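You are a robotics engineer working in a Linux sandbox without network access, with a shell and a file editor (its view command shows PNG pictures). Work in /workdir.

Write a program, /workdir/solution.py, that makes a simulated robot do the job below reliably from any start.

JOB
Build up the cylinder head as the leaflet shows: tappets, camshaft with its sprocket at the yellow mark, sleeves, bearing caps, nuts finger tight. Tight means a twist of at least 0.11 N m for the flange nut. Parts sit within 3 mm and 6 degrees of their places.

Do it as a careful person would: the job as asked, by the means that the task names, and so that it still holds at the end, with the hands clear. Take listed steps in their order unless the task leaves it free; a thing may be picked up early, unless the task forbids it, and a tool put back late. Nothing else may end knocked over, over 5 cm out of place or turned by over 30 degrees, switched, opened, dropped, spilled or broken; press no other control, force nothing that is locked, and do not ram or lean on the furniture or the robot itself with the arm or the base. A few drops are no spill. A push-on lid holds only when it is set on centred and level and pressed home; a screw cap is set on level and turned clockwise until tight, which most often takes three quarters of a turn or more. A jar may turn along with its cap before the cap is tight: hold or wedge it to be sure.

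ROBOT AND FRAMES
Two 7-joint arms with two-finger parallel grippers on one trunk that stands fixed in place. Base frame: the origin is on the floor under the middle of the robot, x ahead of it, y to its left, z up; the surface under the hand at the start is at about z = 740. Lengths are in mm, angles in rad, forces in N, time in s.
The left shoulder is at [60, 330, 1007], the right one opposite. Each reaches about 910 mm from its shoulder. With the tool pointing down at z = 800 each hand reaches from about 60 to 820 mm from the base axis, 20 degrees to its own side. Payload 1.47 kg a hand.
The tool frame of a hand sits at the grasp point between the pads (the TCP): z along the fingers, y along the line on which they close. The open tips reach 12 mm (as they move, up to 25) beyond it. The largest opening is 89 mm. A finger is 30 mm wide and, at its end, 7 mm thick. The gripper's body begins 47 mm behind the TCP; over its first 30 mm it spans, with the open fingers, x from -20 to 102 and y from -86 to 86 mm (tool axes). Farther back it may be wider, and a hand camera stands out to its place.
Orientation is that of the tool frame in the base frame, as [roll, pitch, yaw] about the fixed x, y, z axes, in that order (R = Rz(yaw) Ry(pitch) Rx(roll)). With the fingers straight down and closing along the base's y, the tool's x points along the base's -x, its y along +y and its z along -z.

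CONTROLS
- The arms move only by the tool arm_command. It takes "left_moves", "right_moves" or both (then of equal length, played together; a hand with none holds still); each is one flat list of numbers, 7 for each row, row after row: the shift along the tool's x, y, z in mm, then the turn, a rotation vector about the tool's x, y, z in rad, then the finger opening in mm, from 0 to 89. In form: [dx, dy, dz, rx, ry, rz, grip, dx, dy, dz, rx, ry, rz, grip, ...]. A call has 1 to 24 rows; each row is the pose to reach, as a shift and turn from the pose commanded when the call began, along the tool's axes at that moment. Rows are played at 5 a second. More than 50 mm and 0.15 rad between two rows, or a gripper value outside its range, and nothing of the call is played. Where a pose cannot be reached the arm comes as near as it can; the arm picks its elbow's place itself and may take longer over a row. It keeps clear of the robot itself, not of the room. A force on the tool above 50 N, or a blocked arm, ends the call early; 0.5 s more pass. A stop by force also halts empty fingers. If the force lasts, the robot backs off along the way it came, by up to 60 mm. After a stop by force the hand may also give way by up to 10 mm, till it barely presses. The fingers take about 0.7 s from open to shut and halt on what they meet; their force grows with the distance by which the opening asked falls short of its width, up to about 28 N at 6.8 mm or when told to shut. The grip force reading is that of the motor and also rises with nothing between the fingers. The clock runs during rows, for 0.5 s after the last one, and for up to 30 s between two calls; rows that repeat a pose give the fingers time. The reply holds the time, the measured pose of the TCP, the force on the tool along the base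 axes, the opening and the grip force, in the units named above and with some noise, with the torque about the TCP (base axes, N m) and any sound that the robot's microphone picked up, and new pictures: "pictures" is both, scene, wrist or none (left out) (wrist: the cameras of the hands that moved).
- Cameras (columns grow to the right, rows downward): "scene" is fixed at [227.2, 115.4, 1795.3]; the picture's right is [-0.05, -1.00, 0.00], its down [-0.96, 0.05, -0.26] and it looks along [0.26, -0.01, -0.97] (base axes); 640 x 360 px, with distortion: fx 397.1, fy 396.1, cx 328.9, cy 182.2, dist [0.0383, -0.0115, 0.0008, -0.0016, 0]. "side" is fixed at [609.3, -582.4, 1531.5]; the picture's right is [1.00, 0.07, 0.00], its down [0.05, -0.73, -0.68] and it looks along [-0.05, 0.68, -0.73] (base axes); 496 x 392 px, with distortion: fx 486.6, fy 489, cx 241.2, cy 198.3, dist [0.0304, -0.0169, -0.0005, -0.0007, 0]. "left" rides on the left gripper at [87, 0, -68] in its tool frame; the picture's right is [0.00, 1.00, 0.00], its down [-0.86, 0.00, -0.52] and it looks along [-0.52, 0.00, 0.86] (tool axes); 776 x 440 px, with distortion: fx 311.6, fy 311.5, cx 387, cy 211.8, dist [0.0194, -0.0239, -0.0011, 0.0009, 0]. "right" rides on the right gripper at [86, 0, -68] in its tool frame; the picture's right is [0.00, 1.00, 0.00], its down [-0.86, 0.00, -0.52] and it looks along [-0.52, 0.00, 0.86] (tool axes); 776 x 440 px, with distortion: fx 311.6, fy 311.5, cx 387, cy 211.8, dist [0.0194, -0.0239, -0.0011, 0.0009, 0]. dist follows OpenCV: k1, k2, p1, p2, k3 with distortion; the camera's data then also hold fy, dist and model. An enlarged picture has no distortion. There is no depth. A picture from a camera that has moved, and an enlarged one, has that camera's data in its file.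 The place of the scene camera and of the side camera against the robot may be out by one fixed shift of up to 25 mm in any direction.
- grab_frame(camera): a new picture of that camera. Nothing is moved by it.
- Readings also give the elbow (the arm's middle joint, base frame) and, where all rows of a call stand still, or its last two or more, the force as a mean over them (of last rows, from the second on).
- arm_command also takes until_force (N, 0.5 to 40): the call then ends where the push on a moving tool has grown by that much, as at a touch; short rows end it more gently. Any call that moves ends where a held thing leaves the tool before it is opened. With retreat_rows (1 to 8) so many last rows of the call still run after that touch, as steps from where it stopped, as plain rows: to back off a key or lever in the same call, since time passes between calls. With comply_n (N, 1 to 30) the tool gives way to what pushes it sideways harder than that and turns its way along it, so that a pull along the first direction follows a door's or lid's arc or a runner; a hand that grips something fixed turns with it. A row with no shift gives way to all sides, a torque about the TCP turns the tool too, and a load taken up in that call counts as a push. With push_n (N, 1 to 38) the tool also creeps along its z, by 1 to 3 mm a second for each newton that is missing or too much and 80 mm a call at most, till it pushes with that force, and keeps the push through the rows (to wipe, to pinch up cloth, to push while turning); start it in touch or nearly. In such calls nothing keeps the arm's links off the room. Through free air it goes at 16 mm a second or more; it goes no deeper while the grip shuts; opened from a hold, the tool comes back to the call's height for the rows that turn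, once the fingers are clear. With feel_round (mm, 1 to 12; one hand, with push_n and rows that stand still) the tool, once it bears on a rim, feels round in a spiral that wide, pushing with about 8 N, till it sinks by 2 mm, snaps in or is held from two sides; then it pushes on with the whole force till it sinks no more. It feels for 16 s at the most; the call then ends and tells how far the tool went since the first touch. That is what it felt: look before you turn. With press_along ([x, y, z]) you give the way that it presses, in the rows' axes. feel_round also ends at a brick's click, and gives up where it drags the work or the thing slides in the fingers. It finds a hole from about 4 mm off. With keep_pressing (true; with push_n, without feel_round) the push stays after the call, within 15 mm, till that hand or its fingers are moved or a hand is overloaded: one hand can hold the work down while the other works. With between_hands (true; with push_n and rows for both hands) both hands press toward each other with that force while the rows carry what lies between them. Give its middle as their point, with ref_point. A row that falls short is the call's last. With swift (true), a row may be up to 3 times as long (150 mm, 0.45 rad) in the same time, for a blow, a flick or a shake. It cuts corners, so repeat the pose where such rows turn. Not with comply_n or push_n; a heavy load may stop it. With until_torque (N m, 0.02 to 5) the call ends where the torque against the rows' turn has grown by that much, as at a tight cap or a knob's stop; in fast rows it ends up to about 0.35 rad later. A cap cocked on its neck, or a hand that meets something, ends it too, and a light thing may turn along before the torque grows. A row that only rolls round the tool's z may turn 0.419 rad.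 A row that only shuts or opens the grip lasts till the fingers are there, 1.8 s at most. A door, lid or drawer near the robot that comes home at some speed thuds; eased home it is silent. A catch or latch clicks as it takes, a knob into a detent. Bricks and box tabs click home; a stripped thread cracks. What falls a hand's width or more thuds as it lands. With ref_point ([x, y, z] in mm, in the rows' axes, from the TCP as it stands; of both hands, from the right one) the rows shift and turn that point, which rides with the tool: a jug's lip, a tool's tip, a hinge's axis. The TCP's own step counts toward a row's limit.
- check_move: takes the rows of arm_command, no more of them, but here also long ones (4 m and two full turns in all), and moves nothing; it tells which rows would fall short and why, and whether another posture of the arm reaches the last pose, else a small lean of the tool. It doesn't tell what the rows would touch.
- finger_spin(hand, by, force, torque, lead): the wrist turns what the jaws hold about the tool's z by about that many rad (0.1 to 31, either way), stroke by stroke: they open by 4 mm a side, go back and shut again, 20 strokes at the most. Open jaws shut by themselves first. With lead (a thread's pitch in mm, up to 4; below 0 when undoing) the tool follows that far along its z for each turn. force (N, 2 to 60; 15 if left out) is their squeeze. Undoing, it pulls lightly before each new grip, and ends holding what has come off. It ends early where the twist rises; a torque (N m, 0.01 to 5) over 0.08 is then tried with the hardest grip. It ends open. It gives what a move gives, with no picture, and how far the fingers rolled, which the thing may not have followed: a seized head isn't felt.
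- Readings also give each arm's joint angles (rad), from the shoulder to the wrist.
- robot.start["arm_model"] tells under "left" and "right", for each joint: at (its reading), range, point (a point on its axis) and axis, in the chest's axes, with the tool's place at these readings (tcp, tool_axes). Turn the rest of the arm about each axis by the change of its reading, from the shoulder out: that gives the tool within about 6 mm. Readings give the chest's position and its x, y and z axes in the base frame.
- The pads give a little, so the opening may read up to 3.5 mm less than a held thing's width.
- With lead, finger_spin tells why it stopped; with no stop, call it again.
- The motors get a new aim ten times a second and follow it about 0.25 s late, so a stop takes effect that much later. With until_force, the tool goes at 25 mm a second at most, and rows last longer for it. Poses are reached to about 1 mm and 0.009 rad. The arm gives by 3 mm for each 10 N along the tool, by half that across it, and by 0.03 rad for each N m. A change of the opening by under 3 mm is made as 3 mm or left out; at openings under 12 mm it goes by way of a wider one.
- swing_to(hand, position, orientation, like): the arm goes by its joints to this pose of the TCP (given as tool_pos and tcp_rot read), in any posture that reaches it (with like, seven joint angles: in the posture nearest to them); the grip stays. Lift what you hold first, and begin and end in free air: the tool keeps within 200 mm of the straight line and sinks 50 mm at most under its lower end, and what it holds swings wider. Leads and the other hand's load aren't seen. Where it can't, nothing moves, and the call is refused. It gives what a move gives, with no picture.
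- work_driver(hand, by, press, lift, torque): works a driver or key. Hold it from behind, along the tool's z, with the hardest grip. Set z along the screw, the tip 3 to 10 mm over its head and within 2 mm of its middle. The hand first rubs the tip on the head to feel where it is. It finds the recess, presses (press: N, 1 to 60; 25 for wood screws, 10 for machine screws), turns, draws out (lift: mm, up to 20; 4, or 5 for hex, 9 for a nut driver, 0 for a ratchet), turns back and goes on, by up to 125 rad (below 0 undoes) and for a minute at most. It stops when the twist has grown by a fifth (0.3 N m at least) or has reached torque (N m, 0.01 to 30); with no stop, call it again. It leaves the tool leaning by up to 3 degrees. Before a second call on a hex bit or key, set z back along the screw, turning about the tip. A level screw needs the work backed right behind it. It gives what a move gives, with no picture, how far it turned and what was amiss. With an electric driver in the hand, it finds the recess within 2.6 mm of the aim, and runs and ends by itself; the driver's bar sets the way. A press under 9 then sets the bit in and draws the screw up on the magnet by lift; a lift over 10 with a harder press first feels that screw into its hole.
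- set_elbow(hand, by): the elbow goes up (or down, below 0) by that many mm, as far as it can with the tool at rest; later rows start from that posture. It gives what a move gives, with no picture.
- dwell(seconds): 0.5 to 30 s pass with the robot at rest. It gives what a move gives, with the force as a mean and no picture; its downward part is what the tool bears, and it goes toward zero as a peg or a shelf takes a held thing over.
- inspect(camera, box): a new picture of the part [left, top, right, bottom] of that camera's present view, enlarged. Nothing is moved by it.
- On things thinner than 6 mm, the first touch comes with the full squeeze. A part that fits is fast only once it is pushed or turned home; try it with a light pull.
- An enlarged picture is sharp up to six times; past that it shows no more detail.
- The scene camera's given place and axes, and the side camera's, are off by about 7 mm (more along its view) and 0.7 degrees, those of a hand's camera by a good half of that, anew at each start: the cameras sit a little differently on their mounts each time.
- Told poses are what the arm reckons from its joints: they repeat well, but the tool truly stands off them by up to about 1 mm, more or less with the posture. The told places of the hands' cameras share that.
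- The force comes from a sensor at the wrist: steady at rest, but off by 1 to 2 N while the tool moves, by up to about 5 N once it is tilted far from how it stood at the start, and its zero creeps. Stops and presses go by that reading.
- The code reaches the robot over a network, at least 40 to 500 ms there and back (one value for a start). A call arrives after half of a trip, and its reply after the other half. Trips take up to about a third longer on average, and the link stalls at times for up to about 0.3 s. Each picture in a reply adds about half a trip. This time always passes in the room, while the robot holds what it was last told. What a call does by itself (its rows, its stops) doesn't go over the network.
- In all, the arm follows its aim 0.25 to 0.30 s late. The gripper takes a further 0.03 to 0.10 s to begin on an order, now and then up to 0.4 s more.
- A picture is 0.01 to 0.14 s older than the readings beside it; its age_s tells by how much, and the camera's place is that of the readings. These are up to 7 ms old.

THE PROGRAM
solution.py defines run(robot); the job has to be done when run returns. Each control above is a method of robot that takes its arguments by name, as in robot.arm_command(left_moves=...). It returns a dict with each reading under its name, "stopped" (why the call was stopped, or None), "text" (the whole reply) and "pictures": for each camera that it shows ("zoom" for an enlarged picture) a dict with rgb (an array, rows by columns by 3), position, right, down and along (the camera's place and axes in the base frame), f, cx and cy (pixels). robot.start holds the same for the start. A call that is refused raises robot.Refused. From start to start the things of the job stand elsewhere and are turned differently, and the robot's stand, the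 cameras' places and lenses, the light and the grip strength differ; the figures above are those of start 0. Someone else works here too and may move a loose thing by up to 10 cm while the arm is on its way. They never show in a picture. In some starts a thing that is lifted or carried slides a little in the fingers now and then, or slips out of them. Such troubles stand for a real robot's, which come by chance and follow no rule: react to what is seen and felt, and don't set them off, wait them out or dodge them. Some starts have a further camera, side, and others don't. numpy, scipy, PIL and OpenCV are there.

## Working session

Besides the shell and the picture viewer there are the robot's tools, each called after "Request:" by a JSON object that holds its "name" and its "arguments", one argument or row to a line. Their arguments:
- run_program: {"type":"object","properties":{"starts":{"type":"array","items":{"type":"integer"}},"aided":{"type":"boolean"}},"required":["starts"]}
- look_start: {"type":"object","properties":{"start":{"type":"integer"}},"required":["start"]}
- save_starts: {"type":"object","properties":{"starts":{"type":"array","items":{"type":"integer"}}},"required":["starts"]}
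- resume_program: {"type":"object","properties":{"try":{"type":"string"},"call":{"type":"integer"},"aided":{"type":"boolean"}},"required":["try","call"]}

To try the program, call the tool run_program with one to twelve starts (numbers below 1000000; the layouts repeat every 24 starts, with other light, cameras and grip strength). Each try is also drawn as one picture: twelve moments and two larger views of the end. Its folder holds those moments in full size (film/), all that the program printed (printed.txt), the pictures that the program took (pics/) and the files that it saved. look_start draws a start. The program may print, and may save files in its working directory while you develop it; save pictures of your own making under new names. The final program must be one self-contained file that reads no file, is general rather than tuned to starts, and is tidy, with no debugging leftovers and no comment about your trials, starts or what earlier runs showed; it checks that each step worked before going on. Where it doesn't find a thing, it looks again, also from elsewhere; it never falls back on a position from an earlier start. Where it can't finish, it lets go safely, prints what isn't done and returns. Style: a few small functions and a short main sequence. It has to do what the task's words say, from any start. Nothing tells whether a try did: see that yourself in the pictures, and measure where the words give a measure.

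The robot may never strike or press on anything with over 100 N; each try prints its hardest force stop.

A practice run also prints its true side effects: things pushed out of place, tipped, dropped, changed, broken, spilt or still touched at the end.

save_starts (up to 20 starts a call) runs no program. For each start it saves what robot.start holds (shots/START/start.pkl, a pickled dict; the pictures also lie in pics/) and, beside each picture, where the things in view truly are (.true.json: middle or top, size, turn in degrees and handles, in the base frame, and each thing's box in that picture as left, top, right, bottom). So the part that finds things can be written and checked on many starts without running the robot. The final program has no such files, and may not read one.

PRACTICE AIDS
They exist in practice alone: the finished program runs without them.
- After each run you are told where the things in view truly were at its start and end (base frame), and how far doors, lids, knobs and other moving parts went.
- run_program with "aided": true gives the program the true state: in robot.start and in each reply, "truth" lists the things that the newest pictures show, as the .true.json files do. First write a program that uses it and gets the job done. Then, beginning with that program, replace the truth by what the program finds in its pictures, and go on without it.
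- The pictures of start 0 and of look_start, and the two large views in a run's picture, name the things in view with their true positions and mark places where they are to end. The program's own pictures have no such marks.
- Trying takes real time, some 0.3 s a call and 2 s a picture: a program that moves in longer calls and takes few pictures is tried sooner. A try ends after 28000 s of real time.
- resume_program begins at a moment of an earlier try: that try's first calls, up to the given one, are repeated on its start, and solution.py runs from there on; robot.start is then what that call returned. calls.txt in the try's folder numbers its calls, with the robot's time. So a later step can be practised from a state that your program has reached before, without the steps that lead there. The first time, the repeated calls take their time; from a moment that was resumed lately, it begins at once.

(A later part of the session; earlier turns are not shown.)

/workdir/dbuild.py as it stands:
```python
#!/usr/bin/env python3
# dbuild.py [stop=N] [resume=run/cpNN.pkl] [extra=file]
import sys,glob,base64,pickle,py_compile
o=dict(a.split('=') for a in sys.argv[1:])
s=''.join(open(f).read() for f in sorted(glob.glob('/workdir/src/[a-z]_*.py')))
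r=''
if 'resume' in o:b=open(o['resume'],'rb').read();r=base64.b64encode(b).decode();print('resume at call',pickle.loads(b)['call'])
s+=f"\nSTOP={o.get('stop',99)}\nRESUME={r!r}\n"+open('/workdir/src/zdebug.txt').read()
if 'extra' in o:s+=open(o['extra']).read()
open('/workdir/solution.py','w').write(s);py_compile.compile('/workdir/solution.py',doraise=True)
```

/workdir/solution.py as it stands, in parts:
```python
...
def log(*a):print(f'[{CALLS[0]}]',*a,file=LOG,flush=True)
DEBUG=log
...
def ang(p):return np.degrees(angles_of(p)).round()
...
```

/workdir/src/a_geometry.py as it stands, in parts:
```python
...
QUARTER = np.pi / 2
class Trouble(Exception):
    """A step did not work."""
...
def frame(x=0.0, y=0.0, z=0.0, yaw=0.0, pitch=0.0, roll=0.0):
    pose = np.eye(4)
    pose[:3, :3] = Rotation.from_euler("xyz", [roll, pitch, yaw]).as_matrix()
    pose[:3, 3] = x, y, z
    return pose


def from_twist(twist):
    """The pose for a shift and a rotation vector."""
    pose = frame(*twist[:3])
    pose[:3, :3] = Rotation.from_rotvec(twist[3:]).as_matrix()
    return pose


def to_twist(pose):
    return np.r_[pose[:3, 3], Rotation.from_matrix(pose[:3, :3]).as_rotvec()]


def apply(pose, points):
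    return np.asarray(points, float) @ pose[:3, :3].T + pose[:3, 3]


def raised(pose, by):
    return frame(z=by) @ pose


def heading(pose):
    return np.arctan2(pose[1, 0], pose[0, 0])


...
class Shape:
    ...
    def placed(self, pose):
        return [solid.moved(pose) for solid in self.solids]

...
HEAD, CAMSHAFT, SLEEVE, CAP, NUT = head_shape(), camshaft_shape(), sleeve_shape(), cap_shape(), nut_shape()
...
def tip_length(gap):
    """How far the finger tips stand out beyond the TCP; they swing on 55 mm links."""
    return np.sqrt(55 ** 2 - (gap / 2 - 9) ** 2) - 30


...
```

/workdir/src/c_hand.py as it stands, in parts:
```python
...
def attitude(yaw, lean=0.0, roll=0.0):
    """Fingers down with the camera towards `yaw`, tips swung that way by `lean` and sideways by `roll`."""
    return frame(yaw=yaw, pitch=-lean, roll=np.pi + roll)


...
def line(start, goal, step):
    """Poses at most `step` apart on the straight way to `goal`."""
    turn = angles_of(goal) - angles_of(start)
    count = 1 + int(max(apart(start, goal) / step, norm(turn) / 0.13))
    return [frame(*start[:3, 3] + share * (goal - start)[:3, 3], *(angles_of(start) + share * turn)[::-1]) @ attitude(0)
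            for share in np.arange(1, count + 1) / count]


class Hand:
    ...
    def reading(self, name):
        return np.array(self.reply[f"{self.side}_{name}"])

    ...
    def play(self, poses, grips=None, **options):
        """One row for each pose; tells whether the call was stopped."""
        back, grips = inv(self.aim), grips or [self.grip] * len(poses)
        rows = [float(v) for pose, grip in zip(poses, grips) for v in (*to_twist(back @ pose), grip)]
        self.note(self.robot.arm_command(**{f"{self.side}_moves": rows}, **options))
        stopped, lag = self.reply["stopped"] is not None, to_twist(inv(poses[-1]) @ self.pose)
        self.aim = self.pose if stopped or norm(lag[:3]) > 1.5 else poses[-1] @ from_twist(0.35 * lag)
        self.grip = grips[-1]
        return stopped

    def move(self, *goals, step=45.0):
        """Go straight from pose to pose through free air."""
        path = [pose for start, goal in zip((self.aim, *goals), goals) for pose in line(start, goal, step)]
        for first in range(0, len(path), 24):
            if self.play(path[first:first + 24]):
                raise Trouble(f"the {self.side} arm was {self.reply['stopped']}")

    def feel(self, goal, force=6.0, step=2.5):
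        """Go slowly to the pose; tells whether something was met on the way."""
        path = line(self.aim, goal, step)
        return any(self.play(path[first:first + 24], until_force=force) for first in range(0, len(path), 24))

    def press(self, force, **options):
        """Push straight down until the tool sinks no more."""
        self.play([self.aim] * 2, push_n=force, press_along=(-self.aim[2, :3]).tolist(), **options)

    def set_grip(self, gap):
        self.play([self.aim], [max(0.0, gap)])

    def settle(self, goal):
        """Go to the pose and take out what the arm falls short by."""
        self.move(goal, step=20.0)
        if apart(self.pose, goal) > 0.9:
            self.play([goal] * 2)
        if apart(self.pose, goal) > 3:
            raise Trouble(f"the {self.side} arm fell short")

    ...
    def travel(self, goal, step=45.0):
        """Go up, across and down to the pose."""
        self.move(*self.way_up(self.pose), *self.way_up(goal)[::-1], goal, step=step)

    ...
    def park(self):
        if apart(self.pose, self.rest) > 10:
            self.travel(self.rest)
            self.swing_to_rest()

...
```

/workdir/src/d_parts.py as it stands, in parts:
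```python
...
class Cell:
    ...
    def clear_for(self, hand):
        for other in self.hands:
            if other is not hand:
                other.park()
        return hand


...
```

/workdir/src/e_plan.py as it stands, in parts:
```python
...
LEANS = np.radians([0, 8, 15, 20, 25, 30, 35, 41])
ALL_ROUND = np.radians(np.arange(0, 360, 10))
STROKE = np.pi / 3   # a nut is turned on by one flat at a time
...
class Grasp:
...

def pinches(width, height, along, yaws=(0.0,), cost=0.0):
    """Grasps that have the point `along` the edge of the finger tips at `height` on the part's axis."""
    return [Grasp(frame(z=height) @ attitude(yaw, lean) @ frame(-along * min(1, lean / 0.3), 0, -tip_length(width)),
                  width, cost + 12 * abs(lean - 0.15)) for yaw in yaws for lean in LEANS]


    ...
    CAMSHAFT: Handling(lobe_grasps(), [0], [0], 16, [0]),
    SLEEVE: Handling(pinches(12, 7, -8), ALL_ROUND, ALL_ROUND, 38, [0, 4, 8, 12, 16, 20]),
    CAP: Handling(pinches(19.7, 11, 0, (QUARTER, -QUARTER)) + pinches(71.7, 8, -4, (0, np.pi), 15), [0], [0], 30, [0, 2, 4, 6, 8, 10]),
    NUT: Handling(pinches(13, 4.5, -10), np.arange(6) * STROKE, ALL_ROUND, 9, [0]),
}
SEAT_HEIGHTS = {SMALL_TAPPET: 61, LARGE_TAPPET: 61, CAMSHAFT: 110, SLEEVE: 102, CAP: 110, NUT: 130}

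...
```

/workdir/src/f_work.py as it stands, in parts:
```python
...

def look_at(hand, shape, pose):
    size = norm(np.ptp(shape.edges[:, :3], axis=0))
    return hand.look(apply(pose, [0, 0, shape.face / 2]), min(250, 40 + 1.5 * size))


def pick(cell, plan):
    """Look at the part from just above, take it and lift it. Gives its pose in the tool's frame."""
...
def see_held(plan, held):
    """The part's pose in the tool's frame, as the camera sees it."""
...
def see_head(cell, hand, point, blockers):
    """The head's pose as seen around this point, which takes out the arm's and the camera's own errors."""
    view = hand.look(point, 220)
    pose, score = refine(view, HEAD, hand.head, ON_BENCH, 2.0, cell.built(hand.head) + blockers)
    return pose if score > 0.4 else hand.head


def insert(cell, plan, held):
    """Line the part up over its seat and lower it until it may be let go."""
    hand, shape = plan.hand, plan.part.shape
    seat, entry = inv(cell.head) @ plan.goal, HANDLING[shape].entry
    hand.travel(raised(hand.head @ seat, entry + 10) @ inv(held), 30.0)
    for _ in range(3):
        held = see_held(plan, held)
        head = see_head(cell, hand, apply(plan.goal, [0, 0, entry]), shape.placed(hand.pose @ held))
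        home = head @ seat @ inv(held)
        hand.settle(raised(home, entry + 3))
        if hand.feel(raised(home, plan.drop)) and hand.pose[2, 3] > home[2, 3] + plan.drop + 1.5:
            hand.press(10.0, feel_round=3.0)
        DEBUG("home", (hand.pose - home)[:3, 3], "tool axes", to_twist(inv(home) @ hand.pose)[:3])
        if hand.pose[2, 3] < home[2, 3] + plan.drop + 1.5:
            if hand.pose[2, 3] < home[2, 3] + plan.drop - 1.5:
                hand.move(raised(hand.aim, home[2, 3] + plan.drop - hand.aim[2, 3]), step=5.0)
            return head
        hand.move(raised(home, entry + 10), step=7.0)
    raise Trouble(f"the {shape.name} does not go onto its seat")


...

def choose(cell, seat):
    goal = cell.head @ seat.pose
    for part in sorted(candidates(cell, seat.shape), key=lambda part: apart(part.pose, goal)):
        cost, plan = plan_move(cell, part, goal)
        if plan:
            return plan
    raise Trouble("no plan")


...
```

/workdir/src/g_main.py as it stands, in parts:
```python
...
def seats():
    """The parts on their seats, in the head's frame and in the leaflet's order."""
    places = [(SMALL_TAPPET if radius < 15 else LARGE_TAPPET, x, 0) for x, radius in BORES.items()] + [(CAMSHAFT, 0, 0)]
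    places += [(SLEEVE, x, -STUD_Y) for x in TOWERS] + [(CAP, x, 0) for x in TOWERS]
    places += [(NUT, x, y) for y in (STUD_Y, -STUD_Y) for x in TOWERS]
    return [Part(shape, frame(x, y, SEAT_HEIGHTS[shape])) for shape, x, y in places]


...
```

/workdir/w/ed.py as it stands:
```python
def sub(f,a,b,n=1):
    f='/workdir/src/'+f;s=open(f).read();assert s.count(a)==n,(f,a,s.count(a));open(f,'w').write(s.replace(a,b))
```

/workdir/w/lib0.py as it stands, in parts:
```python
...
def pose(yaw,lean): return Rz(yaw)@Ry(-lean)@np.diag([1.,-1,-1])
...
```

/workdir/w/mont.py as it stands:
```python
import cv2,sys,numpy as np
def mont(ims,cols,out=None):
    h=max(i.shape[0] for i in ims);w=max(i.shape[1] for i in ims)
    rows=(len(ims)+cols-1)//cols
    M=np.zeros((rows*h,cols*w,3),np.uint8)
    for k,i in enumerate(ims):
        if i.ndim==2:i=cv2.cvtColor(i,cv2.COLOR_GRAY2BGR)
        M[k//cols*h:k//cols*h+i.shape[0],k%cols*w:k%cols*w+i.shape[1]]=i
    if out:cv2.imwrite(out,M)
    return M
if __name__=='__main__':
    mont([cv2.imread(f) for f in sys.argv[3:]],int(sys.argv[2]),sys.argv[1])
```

```bash
cd /workdir && grep -v "  play\|  fit" runs/019_start0/log.txt | cut -c1-200
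```

```text
[228] at tip z 864.2 [644.9  39.6 889. ] F [-0.2 -0.5 -0.4] gap 18.7  []
[229] gripped tip z 864.7 [644.9  39.3 889.5] F [-0.1 -0.3  1. ] gap 7.9  []
[230] 1 tip z 864.6 [644.9  39.4 889.4] F [-0.6 -1.   2.7] gap 7.9  []
[231] 2 tip z 864.3 [645.1  39.3 889.1] F [-1.7 -0.3  5.4] gap 7.9  []
[232] 3 tip z 863.8 [645.2  39.3 888.6] F [-2.6  0.   7.6] gap 7.9  []
[233] 4 tip z 863.5 [645.2  39.2 888.3] F [-4.3  1.1 10.6] gap 7.9  []
[234] 5 tip z 863.5 [645.1  39.2 888.3] F [-3.5  1.  11.4] gap 7.9  []
[235] 6 tip z 863.4 [645.1  39.2 888.2] F [-5.1  1.9 14.2] gap 7.9  []
[236] 7 tip z 863.1 [645.3  39.1 887.9] F [-8.2  3.2 17.2] gap 8.4  []
[237] 8 tip z 862.7 [645.4  38.9 887.5] F [-7.8  3.5 19.1] gap 8.4  []
[238] 9 tip z 862.6 [645.4  38.8 887.4] F [-9.  4. 21.] gap 8.4  []
[239] 10 tip z 862.0 [645.4  39.  886.8] F [-10.2   4.8  23.4] gap 8.4  []
[240] 11 tip z 860.4 [645.7  38.8 885.2] F [-9.9  4.7 24.2] gap 8.4  []
[241] 12 tip z 860.3 [645.7  38.7 885.1] F [-12.1   5.6  26.2] gap 8.9  []
[242] 13 tip z 860.2 [645.7  38.6 885. ] F [-13.3   6.2  28.8] gap 8.9  []
[243] 14 tip z 860.2 [645.7  38.6 885. ] F [-14.9   7.1  31.7] gap 8.9  []
[244] 15 tip z 860.2 [645.7  38.5 885. ] F [-16.4   7.9  34.4] gap 8.9  []
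[245] 16 tip z 860.1 [645.7  38.4 884.9] F [-17.8   8.6  37.1] gap 9.1  []
[246] 17 tip z 860.1 [645.6  38.4 884.9] F [-19.3   9.4  39.9] gap 9.1  []
[250] up tip z 878.2 [645.8  39.9 903. ] F [-0.7 -0.3  0.2] gap 19.9  []
[251] SEATED 1.04
[253] at tip z 863.0 [642.  139.6 887.8] F [-0.3 -0.4 -0.3] gap 19.9  []
[254] gripped tip z 864.4 [642.4 139.3 889.2] F [-0.3 -0.4  2.3] gap 7.9  []
[255] 1 tip z 864.3 [642.3 139.3 889.1] F [ 0.1 -0.1  3.8] gap 7.9  []
[256] 2 tip z 863.9 [642.3 139.3 888.7] F [-1.2  0.3  6.2] gap 7.9  []
[257] 3 tip z 863.2 [641.9 139.5 888. ] F [-0.8  0.6  8.1] gap 7.9  []
[258] 4 tip z 862.9 [641.7 139.5 887.7] F [0.9 0.5 9.1] gap 7.9  []
[259] 5 tip z 862.5 [642.  139.4 887.3] F [-0.2  0.6 11.5] gap 7.9  []
[260] 6 tip z 861.4 [641.6 139.4 886.2] F [ 1.3  0.8 12.1] gap 7.9  []
[261] 7 tip z 860.3 [641.5 139.3 885.1] F [ 0.5  1.1 13.3] gap 7.9  []
[262] 8 tip z 860.2 [641.5 139.3 885. ] F [ 0.9  1.4 15.2] gap 7.9  []
[263] 9 tip z 860.1 [641.4 139.3 884.9] F [ 1.6  1.3 17.4] gap 7.9  []
[264] 10 tip z 860.1 [641.3 139.2 884.9] F [ 0.   1.9 20.4] gap 8.4  []
[265] 11 tip z 860.0 [641.2 139.2 884.8] F [ 1.1  1.7 22.5] gap 8.4  []
[266] 12 tip z 860.0 [641.1 139.2 884.8] F [ 1.6  1.9 24.7] gap 8.4  []
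[267] 13 tip z 860.0 [641.1 139.1 884.8] F [-0.1  2.5 27.5] gap 8.4  []
[268] 14 tip z 859.9 [641.  139.1 884.7] F [-0.2  2.8 29.7] gap 8.9  []
[269] 15 tip z 859.8 [640.9 139.1 884.6] F [ 0.4  3.  31.7] gap 8.9  []
[270] 16 tip z 859.8 [640.9 139.  884.6] F [-1.1  3.5 34.5] gap 8.9  []
[271] 17 tip z 859.8 [640.8 139.  884.6] F [-0.3  3.5 36.7] gap 8.9  []
[272] 18 tip z 859.7 [640.7 139.  884.5] F [ 0.5  3.6 38.7] gap 8.9  []
[273] 19 tip z 859.7 [640.6 139.  884.5] F [-1.4  4.1 41.7] gap 8.9  []
[274] 20 tip z 859.6 [640.6 138.9 884.4] F [-1.3  4.3 43.8] gap 9.1  []
[275] 21 tip z 860.2 [641.2 139.  885. ] F [-1.9  0.1  3. ] gap 7.9 stopped in row 3 (left hand): the arm was blocked (hand on something outside); the commanded pose is now the measured one ['stops so
[279] up tip z 907.1 [641.  139.  931.9] F [-0.6 -0.1  0. ] gap 19.9  ['stops so far: 1']
[280] SEATED 2.28
```

```bash
cd /workdir
cat > w/x5.py <<'E'
def experiment(cell):
    r=ROBOT[0];seat=seats()[11];plan=choose(cell,seat);h=cell.clear_for(plan.hand);h.park()
    def show(tag):log(tag,'nut z %.1f'%(h.pose@held)[2,3],h.reading('tool_pos'),'yaw %.0f'%ang(h.pose)[2],'F',h.reading('wrist_force'),h.reading('torque'),'gap',h.gap,h.reply['stopped'] or '',[l for l in h.reply['text'].split('\n') if not l.startswith(('left_','right_','chest','time_s','left joints','right joints'))])
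    def truth():
        v=look_at(h,NUT,head@seat.pose);cv2.imwrite('n%d.jpg'%CALLS[0],v.picture['rgb'][:,:,::-1]);log('truth',[(t['centre'],t['yaw'],t['tilt'],t.get('foot_top_z')) for t in r.last['truth'] if t['name']=='flange nut' and t['centre'][2]>800])
    held=pick(cell,plan);s=inv(cell.head)@plan.goal
    h.travel(raised(h.head@s,19)@inv(held),30.)
    held=see_held(plan,held);head=see_head(cell,h,apply(plan.goal,[0,0,9]),NUT.placed(h.pose@held))
    h.settle(raised(head@s,12)@inv(held));show('above')
    h.feel(head@s@inv(held),4.,1.5);show('touch');truth()
    z=(h.pose@held)[2,3]-(head@s)[2,3]-3
    for k in range(8):
        at=lambda z,a:raised(head@s,z)@frame(yaw=-a)@inv(held)
        h.play([at(z,0)]*2);h.aim=at(z,0);show('push')
        h.play([at(z,a) for a in np.linspace(0,STROKE,9)[1:]]+[at(z,STROKE)],until_torque=.2);h.aim=at(z,STROKE);show('turned')
        z0=(h.pose@held)[2,3]-(head@s)[2,3]
        h.play([at(z0,STROKE)]);h.set_grip(20);truth();h.play([at(z0,a) for a in np.linspace(STROKE,0,9)[1:]]);h.set_grip(4);show('regripped');z=z0-3
E
./dbuild.py resume=runs/017_start0/cp11.pkl extra=w/x5.py
```

```text
resume at call 268
```

Request:
{"name": "resume_program", "arguments": {
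  "try": "017_start0",
  "call": 268,
  "aided": true
}}

```text
start 0: the program ran to its end; ended at 555 s after 73 calls; force stops 0; side effects: cam nut1 is still touched; picture: runs/020_start0/film.png
truly, at the start (base frame, mm): small tappet middle [468.0, 260.0, 754.0], turned 34.0 degrees; large tappet middle [439.0, 50.0, 754.0], turned 5.0 degrees; large tappet middle [467.0, -10.0, 754.0], turned -71.0 degrees; small tappet middle [419.0, 204.0, 754.0], turned -128.0 degrees; small tappet middle [472.0, 105.0, 754.0], turned -176.0 degrees; large tappet middle [500.0, -145.0, 754.0], turned -95.0 degrees; camshaft middle [544.0, 51.0, 774.0], turned -87.0 degrees; dowel sleeve middle [457.0, 325.0, 748.0], turned -48.0 degrees; bearing cap middle [615.0, 351.0, 750.0], turned -121.0 degrees; dowel sleeve middle [555.0, 277.0, 748.0], turned 46.0 degrees; bearing cap middle [747.0, 364.0, 750.0], turned 74.0 degrees; flange nut middle [615.0, -173.0, 746.0], turned 3.0 degrees; flange nut middle [611.0, -133.0, 746.0], turned -50.0 degrees; flange nut middle [670.0, -209.0, 746.0], turned -29.0 degrees; flange nut middle [590.0, -211.0, 746.0], turned 65.0 degrees; camshaft rest middle [542.0, 67.0, 757.0], turned -87.0 degrees
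truly, at the end (base frame, mm): small tappet middle [674.0, 208.0, 815.0], turned 49.0 degrees; large tappet middle [675.0, 171.0, 815.0], turned -24.0 degrees; large tappet middle [677.0, 109.0, 815.0], turned -116.0 degrees; small tappet middle [680.0, 9.0, 815.0], turned -170.0 degrees; small tappet middle [678.0, 70.0, 815.0], turned 119.0 degrees; large tappet middle [681.0, -29.0, 815.0], turned -167.0 degrees; camshaft middle [678.0, 75.0, 849.0], turned -88.0 degrees; dowel sleeve middle [652.0, 39.0, 857.0], turned -80.0 degrees; bearing cap middle [675.0, 140.0, 861.0], turned -88.0 degrees; dowel sleeve middle [650.0, 139.0, 856.0], turned 56.0 degrees; bearing cap middle [678.0, 40.0, 861.0], turned -89.0 degrees; flange nut middle [615.0, -173.0, 746.0], turned 3.0 degrees; flange nut middle [702.0, 140.0, 883.0], turned -138.0 degrees; flange nut middle [670.0, -209.0, 746.0], turned -29.0 degrees; flange nut middle [590.0, -211.0, 746.0], turned 65.0 degrees; leaflet middle [888.0, 5.0, 873.0], turned -97.0 degrees
```

```bash
cd /workdir && grep -v "  play\|STOCK" runs/020_start0/log.txt | cut -c1-220
```

```text
[270] PICK nut left at [ 609.76 -132.95] [ -0. -15. -20.] -> [-50.  26.] [ -0. -15.  12.] drop 0 comfort 49 66 t 129
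[274]   fit pick nut d [-0.09  0.05  0.    0.    0.    0.11] score 0.88
[281]   fit see_held nut d [ 0.27 -0.49  0.02 -0.02 -0.57  0.02] score 0.73
[281]   fit see_held nut d [-0.42 -0.47  0.71  0.   -1.08  0.07] score 0.83
[281]   fit see_held nut d [ 0.03 -0.06 -0.02 -0.01  0.02  0.02] score 0.79
[282]   fit see_head head d [-0.18  0.    0.33  0.    0.01  0.03] score 0.76
[283] above nut z 882.6 [702.4 141.7 914.4] yaw 12 F [-0.4  0.   0. ] [ 0.01 -0.05  0.  ] gap 12.7  []
[284] touch nut z 878.8 [702.8 141.1 910.6] yaw 12 F [-0.2 -0.4  0.2] [ 0.01 -0.08  0.01] gap 12.7 stopped in row 4 (left hand): the force on the tool changed by as much as was asked; the commanded pose now lies on the r
[285] truth [([702.0, 140.0, 884.0], -19.0, 0, [878.0, 890.0])]
[286] push nut z 878.8 [702.9 141.  910.6] yaw 11 F [ 1.4 -1.5  3.1] [-0.03 -0.11  0.03] gap 12.7  []
[287] turned nut z 878.3 [702.3 139.6 910.1] yaw -48 F [ 1.6 -1.7  2.3] [-0.01 -0.15  0.01] gap 12.7  []
[290] truth [([702.0, 140.0, 884.0], -78.0, 0, [878.0, 890.0])]
[292] regripped nut z 878.6 [702.7 141.3 910.4] yaw 12 F [ 1.  -1.9 -0.2] [-0.11 -0.07 -0.02] gap 12.7  []
[293] push nut z 878.6 [702.7 141.1 910.4] yaw 12 F [-1.8 -0.5  3.3] [-0.14  0.01 -0.02] gap 12.7  []
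[294] turned nut z 878.3 [702.  140.1 910.1] yaw -49 F [-0.7 -2.   3.3] [-0.06 -0.15  0.06] gap 13.2  []
[297] truth [([702.0, 140.0, 884.0], -138.0, 0, [878.0, 890.0])]
[299] regripped nut z 878.2 [702.3 140.9 910. ] yaw 12 F [ 1.4 -2.1 -0.3] [-0.06 -0.08  0.  ] gap 12.7  []
[300] push nut z 878.2 [702.3 140.9 910. ] yaw 12 F [-1.3 -1.8  3.1] [-0.06 -0.02  0.01] gap 12.7  []
[301] turned nut z 877.8 [701.8 140.1 909.6] yaw -49 F [ 0.  -1.8  2.9] [-0.02 -0.08  0.05] gap 12.7  []
[304] truth [([702.0, 140.0, 884.0], 162.0, 0, [878.0, 889.0])]
[306] regripped nut z 878.2 [702.2 141.  910. ] yaw 12 F [ 0.1 -2.5 -0.2] [-0.06 -0.12  0.  ] gap 12.7  []
[307] push nut z 878.2 [702.2 141.1 910. ] yaw 12 F [-1.7 -2.   3.3] [-0.03  0.    0.01] gap 12.7  []
[308] turned nut z 877.5 [702.  140.4 909.3] yaw -49 F [-2.6 -1.4  3.7] [-0.03 -0.01  0.04] gap 12.7  []
[311] truth [([702.0, 140.0, 883.0], 102.0, 0, [878.0, 889.0])]
[313] regripped nut z 877.6 [702.5 141.  909.4] yaw 11 F [-0.3  0.3 -0.4] [-0.03 -0.09 -0.02] gap 12.7  []
[314] push nut z 877.5 [702.5 140.9 909.3] yaw 11 F [-2.1 -0.2  3.3] [-0.06 -0.01 -0.01] gap 13.2  []
[315] turned nut z 877.0 [702.  140.2 908.8] yaw -48 F [-3.4  0.5  4. ] [ 0.01 -0.06  0.06] gap 12.7  []
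[318] truth [([702.0, 140.0, 883.0], 42.0, 0, [877.0, 889.0])]
[320] regripped nut z 876.8 [702.5 141.2 908.6] yaw 11 F [-0.1 -0.3  0.1] [-0.04 -0.09 -0.02] gap 13.2  []
[321] push nut z 876.8 [702.5 141.2 908.6] yaw 11 F [-2.  -0.7  3.7] [-0.02 -0.03 -0.02] gap 13.2  []
[322] turned nut z 876.8 [702.2 140.1 908.6] yaw -48 F [-2.7  0.   4. ] [-0.04  0.    0.03] gap 13.2  []
[325] truth [([702.0, 140.0, 883.0], -18.0, 0, [877.0, 889.0])]
[327] regripped nut z 876.8 [702.8 141.2 908.6] yaw 12 F [ 0.7 -1.6 -0.4] [-0.04 -0.11 -0.02] gap 12.7  []
[328] push nut z 876.8 [702.8 141.2 908.6] yaw 12 F [-1.9 -1.5  3.2] [-0.03 -0.05 -0.01] gap 12.7  []
[329] turned nut z 876.5 [702.2 139.9 908.3] yaw -49 F [-3.1 -0.4  4.8] [ 0.   -0.03  0.05] gap 13.2  []
[332] truth [([702.0, 140.0, 883.0], -78.0, 0, [877.0, 889.0])]
[334] regripped nut z 876.9 [702.5 140.9 908.7] yaw 11 F [ 0.3 -2.4 -0.1] [-0.02 -0.02  0.  ] gap 12.7  []
[335] push nut z 876.8 [702.4 141.2 908.6] yaw 12 F [-1.6 -2.   3.5] [-0.04  0.01 -0.02] gap 12.7  []
[336] turned nut z 876.4 [702.1 140.1 908.2] yaw -48 F [-2.7 -1.2  4.2] [-0.01 -0.04  0.05] gap 12.7  []
[339] truth [([702.0, 140.0, 883.0], -138.0, 0, [877.0, 888.0])]
[341] regripped nut z 876.6 [703.2 141.2 908.4] yaw 12 F [ 0.4 -1.9  0. ] [ 0.   -0.11  0.01] gap 12.7  []
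```

```bash
cd /workdir
for d in runs/008_start* runs/009_start*; do echo $d $(stat -c %y $d/solution.py | cut -c12-19) $(stat -c %y $d/film.png | cut -c12-19) $(tail -1 $d/calls.txt) $(tail -1 $d/printed.txt | cut -c1-60); done; nproc; cd runs/020_start0;  python3 ../../w/mont.py ../../w/a.png 2 v0281*.jpg v0282*.jpg n285.jpg n339.jpg
```

```text
runs/008_start0 12:22:45 00:00:00 35 47.4 s arm_command left HEAD [676.6 90.75 739.67] -88.35 [-1.35 -0.67 6.14
runs/008_start1 12:23:29 00:00:00 28 45.2 s inspect <run_path>.Trouble: the left camera did not see the head wel
runs/008_start10 12:22:47 00:00:00 35 56.3 s arm_command left HEAD [669.04 -2.03 739.65] -92.78 [-4.08 -0.86 -0.52 -
runs/008_start2 12:22:45 00:00:00 35 47.3 s arm_command left HEAD [689.5 -59.7 739.07] -92.5 [-0.91 2.01 1.91 -3
runs/008_start3 12:23:27 00:00:00 35 52.8 s arm_command left HEAD [619.32 -18.68 739.61] -92.38 [ 6.31 1.44 -5.35 -
runs/008_start4 12:23:09 00:00:00 35 57.5 s arm_command left HEAD [704.76 2.55 739.57] -87.9 [ 1.03 -5.6 -6.02 -1
runs/008_start5 12:23:06 00:00:00 35 49.6 s arm_command left HEAD [696.21 -36.93 739.8 ] -91.5 [ 4.85 0.6 7.57 -2
runs/008_start6 12:23:06 00:00:00 35 43.3 s arm_command left HEAD [686.41 -31.62 739.79] -88.5 [ 1.07 1.26 -2.95 -0
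runs/008_start7 12:23:28 00:00:00 35 56.0 s arm_command left HEAD [641.92 -85.95 739.86] -89.36 [ 0.31 -1.7 -4.6 -
runs/008_start8 12:22:49 00:00:00 35 44.6 s arm_command left HEAD [ 675.95 -100.37 739.91] -90.85 [ 2.92 0.7 -2.2
runs/008_start9 12:23:07 00:00:00 35 55.8 s arm_command left HEAD [703.43 80.1 739.83] -83.88 [ 3.09 -4.87 0.36 -
runs/009_start1 12:34:59 00:00:00 73 101.1 s inspect t 175.4968912601471 44 pictures ['bea', 'bea', 'cam', 'lar',
runs/009_start12 12:34:59 00:00:00 79 128.3 s inspect t 194.36807131767273 50 pictures ['bea', 'bea', 'cam', 'lar'
runs/009_start17 12:34:59 00:00:00 69 92.4 s inspect t 165.30378580093384 40 pictures ['bea', 'bea', 'cam', 'lar'
runs/009_start5 12:34:57 00:00:00 85 114.4 s inspect t 191.59885716438293 56 pictures ['bea', 'bea', 'cam', 'lar'
2
```

View /workdir/w/a.png

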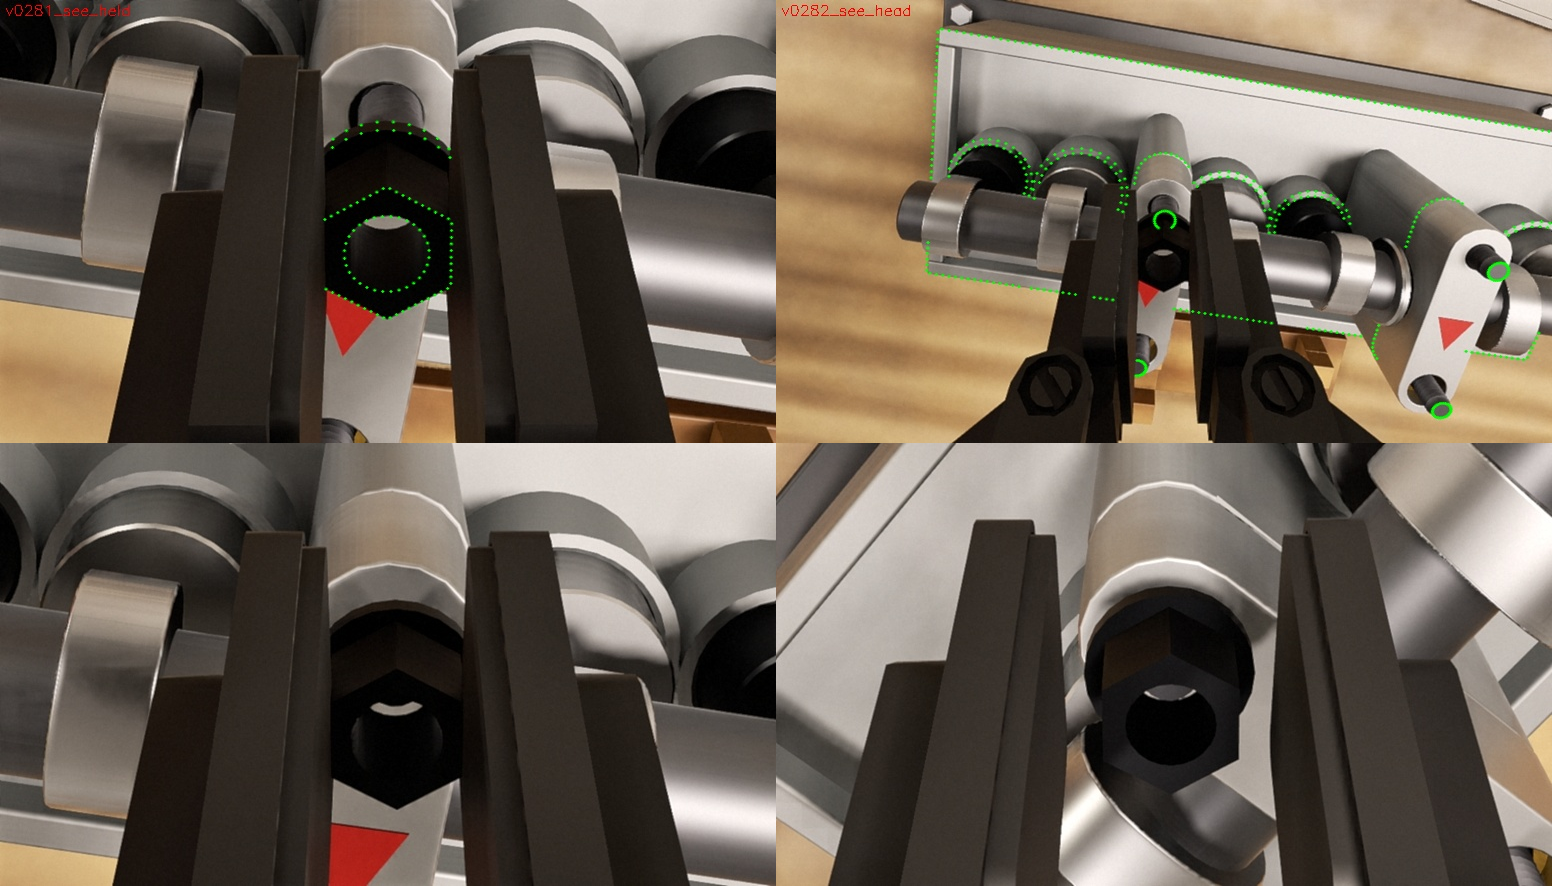

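```bash
cd /workdir && cat > w/x5.py <<'E'
def experiment(cell):
    r=ROBOT[0];seat=seats()[11];plan=choose(cell,seat);h=plan.hand;h.grip=4.
    def twist():return h.reading("torque")[2]+np.cross((h.pose-nut)[:3,3]/1000,h.reading("wrist_force"))[2]
    def show(tag):log(tag,'nut',(h.pose@held)[:3,3],'a %.1f'%np.degrees(heading(inv(nut)@h.pose@held)),'F',h.reading('wrist_force'),'T',h.reading('torque')[2],'tw %.2f'%twist(),'gap',h.gap,h.reading('finger_force'),(h.reply['stopped'] or '')[:200],[l for l in h.reply['text'].split('\n') if not l.startswith(('left_','right_','chest','time_s','left joints','right joints','stopped'))])
    def truth():
        v=look_at(h,NUT,nut);log('truth',[(t['centre'],t['yaw'],t['tilt'],t.get('foot_top_z')) for t in r.last['truth'] if t['name']=='flange nut' and t['centre'][2]>800])
    held=see_held(plan,inv(plan.grasp.pose));nut=h.pose@held;nut=frame(*nut[:3,3],heading(nut));held=inv(h.pose)@nut
    at=lambda z,a:raised(nut,z)@frame(yaw=-a)@inv(held)
    for k in range(50):
        z=-1.25*k/6
        st=h.play([at(z-(2 if k<3 else .5),a) for a in np.linspace(0,STROKE,9)[1:]],until_torque=.2);show('turn %d'%k)
        if st and k>30:break
        h.play([h.aim]+[at(z-.2,a) for a in np.linspace(STROKE,0,9)[1:]]+[at(z-.2,0)]*2,[20.]*10+[4.])
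    h.play([h.aim]*3);show('still');truth()
    a=-heading(inv(nut)@h.aim@held)
    for i in range(12):
        a+=np.radians(2);h.play([at(z-.2,a)]*3);show('more')
    truth();h.play([h.aim]*3,[20.]*3);show('open');truth()
E
./dbuild.py resume=runs/017_start0/cp11.pkl extra=w/x5.py
```

```text
resume at call 268
```

Request:
{"name": "resume_program", "arguments": {
  "try": "020_start0",
  "call": 284,
  "aided": true
}}

```text
start 0: the program ran to its end; ended at 815 s after 118 calls; force stops 0; side effects: none; picture: runs/021_start0/film.png
truly, at the start (base frame, mm): small tappet middle [468.0, 260.0, 754.0], turned 34.0 degrees; large tappet middle [439.0, 50.0, 754.0], turned 5.0 degrees; large tappet middle [467.0, -10.0, 754.0], turned -71.0 degrees; small tappet middle [419.0, 204.0, 754.0], turned -128.0 degrees; small tappet middle [472.0, 105.0, 754.0], turned -176.0 degrees; large tappet middle [500.0, -145.0, 754.0], turned -95.0 degrees; camshaft middle [544.0, 51.0, 774.0], turned -87.0 degrees; dowel sleeve middle [457.0, 325.0, 748.0], turned -48.0 degrees; bearing cap middle [615.0, 351.0, 750.0], turned -121.0 degrees; dowel sleeve middle [555.0, 277.0, 748.0], turned 46.0 degrees; bearing cap middle [747.0, 364.0, 750.0], turned 74.0 degrees; flange nut middle [615.0, -173.0, 746.0], turned 3.0 degrees; flange nut middle [611.0, -133.0, 746.0], turned -50.0 degrees; flange nut middle [670.0, -209.0, 746.0], turned -29.0 degrees; flange nut middle [590.0, -211.0, 746.0], turned 65.0 degrees; camshaft rest middle [542.0, 67.0, 757.0], turned -87.0 degrees
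truly, at the end (base frame, mm): small tappet middle [674.0, 208.0, 815.0], turned 49.0 degrees; large tappet middle [675.0, 171.0, 815.0], turned -24.0 degrees; large tappet middle [677.0, 109.0, 815.0], turned -116.0 degrees; small tappet middle [680.0, 9.0, 815.0], turned -170.0 degrees; small tappet middle [678.0, 70.0, 815.0], turned 119.0 degrees; large tappet middle [681.0, -29.0, 815.0], turned -167.0 degrees; camshaft middle [678.0, 75.0, 849.0], turned -88.0 degrees; dowel sleeve middle [652.0, 39.0, 857.0], turned -80.0 degrees; bearing cap middle [675.0, 139.0, 861.0], turned -88.0 degrees; bearing cap middle [678.0, 40.0, 861.0], turned -89.0 degrees; flange nut middle [615.0, -173.0, 746.0], turned 3.0 degrees; flange nut middle [702.0, 140.0, 879.0], turned -25.0 degrees; flange nut middle [670.0, -209.0, 746.0], turned -29.0 degrees; flange nut middle [590.0, -211.0, 746.0], turned 65.0 degrees; camshaft rest middle [542.0, 67.0, 757.0], turned -87.0 degrees; leaflet middle [888.0, 5.0, 873.0], turned -97.0 degrees
```

```bash
cd /workdir && grep -v "  play\|STOCK" runs/021_start0/log.txt | cut -c1-330 | awk 'NR<9||NR%5==0||NR>39'
```

```text
[269]   fit see_held nut d [ 1.36 -0.29  0.01  0.    0.56  0.03] score 0.54
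[269]   fit see_held nut d [-0.7  -0.25  2.09  0.01 -1.91  0.02] score 0.73
[269]   fit see_held nut d [ 0.01 -0.04 -0.01  0.    0.03  0.01] score 0.80
[270] turn 0 nut [701.15 141.57 877.36] a -59.9 F [ 2.3 -0.4  1.2] T 0.02 tw 0.02 gap 12.7 23.4  []
[272] turn 1 nut [700.49 142.57 875.88] a -60.1 F [-2.2  1.5 -0.3] T 0.02 tw 0.02 gap 12.7 21.6  []
[274] turn 2 nut [700.96 141.67 877.86] a -60.2 F [-0.4  0.4  2.4] T 0.04 tw 0.04 gap 12.7 21.0  []
[276] turn 3 nut [701.34 141.31 874.96] a -60.0 F [ 2.2  2.2 -3.6] T 0.06 tw 0.07 gap 12.7 21.1  []
[278] turn 4 nut [700.71 142.21 877.97] a -59.9 F [-2.4  4.2  1.3] T 0.03 tw 0.03 gap 12.7 20.8  []
[282] turn 6 nut [701.26 141.36 877.57] a -59.8 F [-2.5  5.1  0.1] T 0.03 tw 0.04 gap 12.7 25.3  []
[292] turn 11 nut [701.1  141.32 874.56] a -59.8 F [-1.3  6.6  0.6] T 0.03 tw 0.04 gap 13.2 24.8  []
[302] turn 16 nut [701.38 141.3  873.86] a -60.0 F [ 1.4  5.7 -0.1] T 0.03 tw 0.04 gap 13.2 24.0  []
[312] turn 21 nut [702.19 140.75 872.96] a -59.8 F [1.8 4.3 0.1] T 0.03 tw 0.04 gap 13.2 23.0  []
[322] turn 26 nut [700.76 142.06 872.17] a -59.8 F [-1.8  7.7  1.1] T 0.04 tw 0.05 gap 12.7 21.2  []
[332] turn 31 nut [701.25 141.36 870.57] a -60.0 F [-2.3  9.6  0.9] T 0.02 tw 0.04 gap 12.7 22.7  []
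[342] turn 36 nut [701.21 141.52 869.97] a -60.0 F [-1.3 10.3  1.1] T 0.02 tw 0.04 gap 12.7 21.1  []
[344] turn 37 nut [701.34 141.6  869.77] a -59.8 F [-2.4 10.7  1.9] T 0.02 tw 0.04 gap 12.7 20.9  []
[346] turn 38 nut [700.7  142.3  869.67] a -59.6 F [-3.5 11.5  1.8] T 0.01 tw 0.02 gap 12.7 22.2  []
[348] turn 39 nut [701.   141.72 869.56] a -59.9 F [-3.2 11.5  2.3] T 0.04 tw 0.05 gap 12.7 22.0  []
[350] turn 40 nut [701.41 141.32 869.57] a -60.0 F [-3.  11.1  2.9] T 0.01 tw 0.03 gap 12.7 20.6  []
[352] turn 41 nut [700.99 141.6  869.07] a -60.0 F [-3.6 11.4  3.3] T 0.03 tw 0.04 gap 12.7 24.8  []
[354] turn 42 nut [701.08 141.59 868.96] a -59.9 F [-3.4 12.1  3. ] T 0.02 tw 0.03 gap 12.7 21.6  []
[356] turn 43 nut [701.2  141.41 868.97] a -59.7 F [-2.8 12.3  4.1] T 0.0 tw 0.02 gap 13.2 25.1  []
[358] turn 44 nut [701.46 141.37 869.27] a -60.0 F [-1.5 11.6  3.8] T 0.0 tw 0.02 gap 12.7 25.9  []
[360] turn 45 nut [700.86 141.97 868.67] a -59.8 F [-3.2 12.   5.2] T 0.01 tw 0.02 gap 13.2 25.3  []
[362] turn 46 nut [701.34 141.36 868.96] a -59.7 F [-3.4 12.7  6.4] T 0.01 tw 0.03 gap 12.7 26.0  []
[364] turn 47 nut [700.58 141.97 865.96] a -59.8 F [-2.8 12.3  0.9] T 0.01 tw 0.02 gap 16.3 28.1  []
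[366] turn 48 nut [700.37 142.68 868.17] a -60.0 F [-5.8 13.9  3.2] T 0.02 tw 0.03 gap 14.4 27.7  []
[368] turn 49 nut [702.12 140.39 868.56] a -59.9 F [-0.4 13.   4.3] T 0.01 tw 0.04 gap 14.9 25.2  []
[370] still nut [699.57 140.45 867.87] a -0.0 F [-1.8 13.   4.7] T -0.03 tw -0.02 gap 15.1 28.1  []
[371] truth [([702.0, 140.0, 879.0], 0.0, 0, [874.0, 885.0])]
[372] more nut [699.61 140.6  867.97] a -2.1 F [-4.4 13.1  6.8] T 0.0 tw 0.01 gap 15.1 28.0  []
[373] more nut [699.57 140.71 867.97] a -4.1 F [-4.5 13.3  6.3] T -0.03 tw -0.02 gap 15.1 28.0  []
[374] more nut [699.52 140.78 867.97] a -5.9 F [-7.9 14.   7.2] T 0.01 tw 0.02 gap 15.1 27.7  []
[375] more nut [699.52 140.85 867.97] a -7.9 F [-7.7 13.9  6.6] T -0.01 tw 0.00 gap 15.1 28.3  []
[376] more nut [699.55 141.   867.96] a -10.1 F [-7.8 14.2  7. ] T 0.0 tw 0.01 gap 15.1 27.7  []
[377] more nut [699.53 141.06 867.97] a -11.9 F [-10.6  14.9   8.4] T -0.01 tw 0.00 gap 14.9 28.0  []
[378] more nut [699.54 141.14 867.97] a -14.1 F [-10.   14.7   9.1] T 0.0 tw 0.01 gap 14.9 27.7  []
[379] more nut [699.49 141.23 867.98] a -16.2 F [-12.5  15.1   9.7] T 0.01 tw 0.02 gap 14.9 27.9  []
[380] more nut [699.57 141.31 868.07] a -17.8 F [-13.7  16.1  10.4] T 0.02 tw 0.03 gap 14.9 28.2  []
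[381] more nut [699.61 141.39 868.07] a -19.9 F [-13.3  16.   10.2] T 0.01 tw 0.02 gap 14.9 28.1  []
[382] more nut [699.55 141.47 868.07] a -22.2 F [-17.   16.8  11.8] T 0.02 tw 0.03 gap 14.9 27.3  []
[383] more nut [699.6  141.62 868.08] a -24.1 F [-16.2  17.   12.3] T -0.01 tw 0.00 gap 14.9 27.7  []
[384] truth [([702.0, 140.0, 879.0], -25.0, 0, [873.0, 885.0])]
[385] open nut [699.57 141.69 868.18] a -24.1 F [-0.1  0.2  0. ] T -0.01 tw -0.01 gap 19.7 0.1  []
[386] truth [([702.0, 140.0, 879.0], -25.0, 0, [873.0, 885.0])]
```

```bash
cd /workdir && python3 - <<'E'
exec(open('w/ed.py').read())
f='c_hand.py'
sub(f,'''        stopped, lag = self.reply["stopped"] is not None, to_twist(inv(poses[-1]) @ self.pose)
        self.aim = self.pose if stopped or norm(lag[:3]) > 1.5 else poses[-1] @ from_twist(0.35 * lag)
        self.grip = grips[-1]
        return stopped
''','''        stopped = self.reply["stopped"] is not None
        self.aim, self.grip = self.pose if stopped or "push_n" in options else poses[-1], grips[-1]
        return stopped
''')
sub(f,'''                raise Trouble(f"the {self.side} arm was {self.reply['stopped']}")
''','''                raise Trouble(f"the {self.side} arm was {self.reply['stopped']}")
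        lag = to_twist(inv(self.aim) @ self.pose)
        self.aim = self.aim @ from_twist(lag if norm(lag[:3]) > 1.5 else 0.35 * lag)
''')
sub(f,'''    def press(self, force, **options):
        """Push straight down until the tool sinks no more."""
        self.play([self.aim] * 2, push_n=force, press_along=(-self.aim[2, :3]).tolist(), **options)
''','''    def feel_round(self):
        """Circle under a light push until what is held sinks into its seat."""
        self.play([self.aim] * 2, push_n=10.0, feel_round=3.0, press_along=(-self.aim[2, :3]).tolist())

    def bear_down(self, force):
        """Push straight down, easing off any side load, and let up again. Gives the pose that was reached."""
        start = self.aim
        for _ in range(20):
            load = self.reading("wrist_force")
            if load[2] > force - 1 or self.play([frame(*0.25 * load[:2], -min(4.0, 0.6 * (force - load[2]) + 0.5)) @ self.aim] * 2):
                break
        reached = self.pose
        self.play(line(self.aim, reached, 6.0) + line(reached, start, 6.0))
        return reached
''')
f='e_plan.py'
sub(f,'''def pinches(width, height, along, yaws=(0.0,), cost=0.0):
    """Grasps that have the point `along` the edge of the finger tips at `height` on the part's axis."""
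    return [Grasp(frame(z=height) @ attitude(yaw, lean) @ frame(-along * min(1, lean / 0.3), 0, -tip_length(width)),
                  width, cost + 12 * abs(lean - 0.15)) for yaw in yaws for lean in LEANS]
''','''def pinch(width, height, along, lean, yaw=0.0, cost=0.0):
    """The grasp that has the point `along` the edge of the finger tips at `height` on the part's axis."""
    return Grasp(frame(z=height) @ attitude(yaw, lean) @ frame(-along, 0, -tip_length(width)), width, cost + 12 * abs(lean - 0.15))


def pinches(width, height, along, yaws=(0.0,), cost=0.0, rise=0.0):
    """Such grasps at every lean; the more the tool leans, the more `along` and `rise` count."""
    return [pinch(width, height + rise * np.sin(lean), along * min(1, lean / 0.3), lean, yaw, cost) for yaw in yaws for lean in LEANS]
''')
sub(f,'pinches(13, 4.5, -10)','pinches(13, 5, -10, rise=4)')
sub(f,'pinches(19.7, 11, 0, (QUARTER, -QUARTER))','pinches(19.7, 13, 0, (QUARTER, -QUARTER))')
sub(f,'ALL_ROUND, ALL_ROUND, 38, [0, 4, 8, 12, 16, 20])','ALL_ROUND, ALL_ROUND, 35, [8, 12, 16, 20])')
sub(f,'[0], [0], 30, [0, 2, 4, 6, 8, 10])','[0], [0], 30, [0, 2, 4, 6])')
sub(f,'SLEEVE: 102','SLEEVE: 104.5')
f='f_work.py'
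sub(f,'hand.press(10.0, feel_round=3.0)','hand.feel_round()')
sub(f,'''def choose(cell, seat):''','''def twist_on(hand, nut):
    """The torque on the tool about the nut's axis."""
    return hand.reading("torque")[2] + np.cross((hand.pose - nut)[:3, 3] / 1000, hand.reading("wrist_force"))[2]


def screw_down(hand, held):
    """Turn the nut that rests on its stud, one flat at a time, until it is tight."""
    nut = hand.pose @ held
    nut = frame(*nut[:3, 3], heading(nut))
    held, shut = inv(hand.pose) @ nut, hand.grip
    for stroke in range(60):
        push = 3.0 if stroke < 3 else 0.0
        turn = [raised(nut, -push - PITCH * a / (2 * np.pi)) @ frame(yaw=-a) @ inv(held) for a in np.linspace(0, STROKE, 9)]
        stopped = hand.play(turn[1:], until_torque=0.2)
        DEBUG("turn", stroke, (hand.pose @ held)[:3, 3], nut[:3, 3], "a %.1f" % np.degrees(heading(inv(nut) @ hand.pose @ held)), "tw %.2f" % twist_on(hand, nut), hand.reading("wrist_force"), hand.gap, stopped)
        if stopped and stroke > 30:
            return nut, held
        nut = frame(*0.1 * hand.reading("wrist_force")[:2], -PITCH / 6) @ nut
        back = [nut @ frame(yaw=-a) @ inv(held) for a in np.linspace(-heading(inv(nut) @ hand.aim @ held), 0, 9)]
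        hand.play([hand.aim] + back[1:] + back[-1:] * 2, [22.0] * 10 + [shut])
    return nut, held


def choose(cell, seat):''')
sub(f,'''

def look_at''','''PITCH = 1.25


def look_at''')
E
cat > w/x5.py <<'E'
def experiment(cell):
    r=ROBOT[0];seat=seats()[11];plan=choose(cell,seat);h=cell.clear_for(plan.hand);h.park()
    def show(tag):log(tag,'nut',(h.pose@held)[:3,3],'a %.1f'%np.degrees(heading(inv(nut)@h.pose@held)),'F',h.reading('wrist_force'),'T',h.reading('torque')[2],'tw %.2f'%twist_on(h,nut),'gap',h.gap,h.reading('finger_force'),(h.reply['stopped'] or '')[:200],[l for l in h.reply['text'].split('\n') if not l.startswith(('left_','right_','chest','time_s','left joints','right joints','stopped'))])
    def truth():
        v=look_at(h,NUT,head@seat.pose);log('truth',[(t['centre'],t['yaw'],t['tilt'],t.get('foot_top_z')) for t in r.last['truth'] if t['name']=='flange nut' and t['centre'][2]>800])
    held=pick(cell,plan);s=inv(cell.head)@plan.goal
    h.travel(raised(h.head@s,19)@inv(held),30.)
    held=see_held(plan,held);head=see_head(cell,h,apply(plan.goal,[0,0,9]),NUT.placed(h.pose@held))
    h.settle(raised(head@s,12)@inv(held))
    h.feel(head@s@inv(held),4.,1.5);truth()
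    nut,held=screw_down(h,held);show('end')
    h.play([h.aim]*3);show('still');truth()
    a=-heading(inv(nut)@h.aim@held);n0=h.aim@held
    for i in range(1,13):
        h.play([n0@frame(yaw=-np.radians(2*i))@inv(held)]*3);show('more')
    truth();h.play([h.aim]*3,[22.]*3);show('open');truth()
E
./dbuild.py resume=runs/017_start0/cp11.pkl extra=w/x5.py
```

```text
resume at call 268
```

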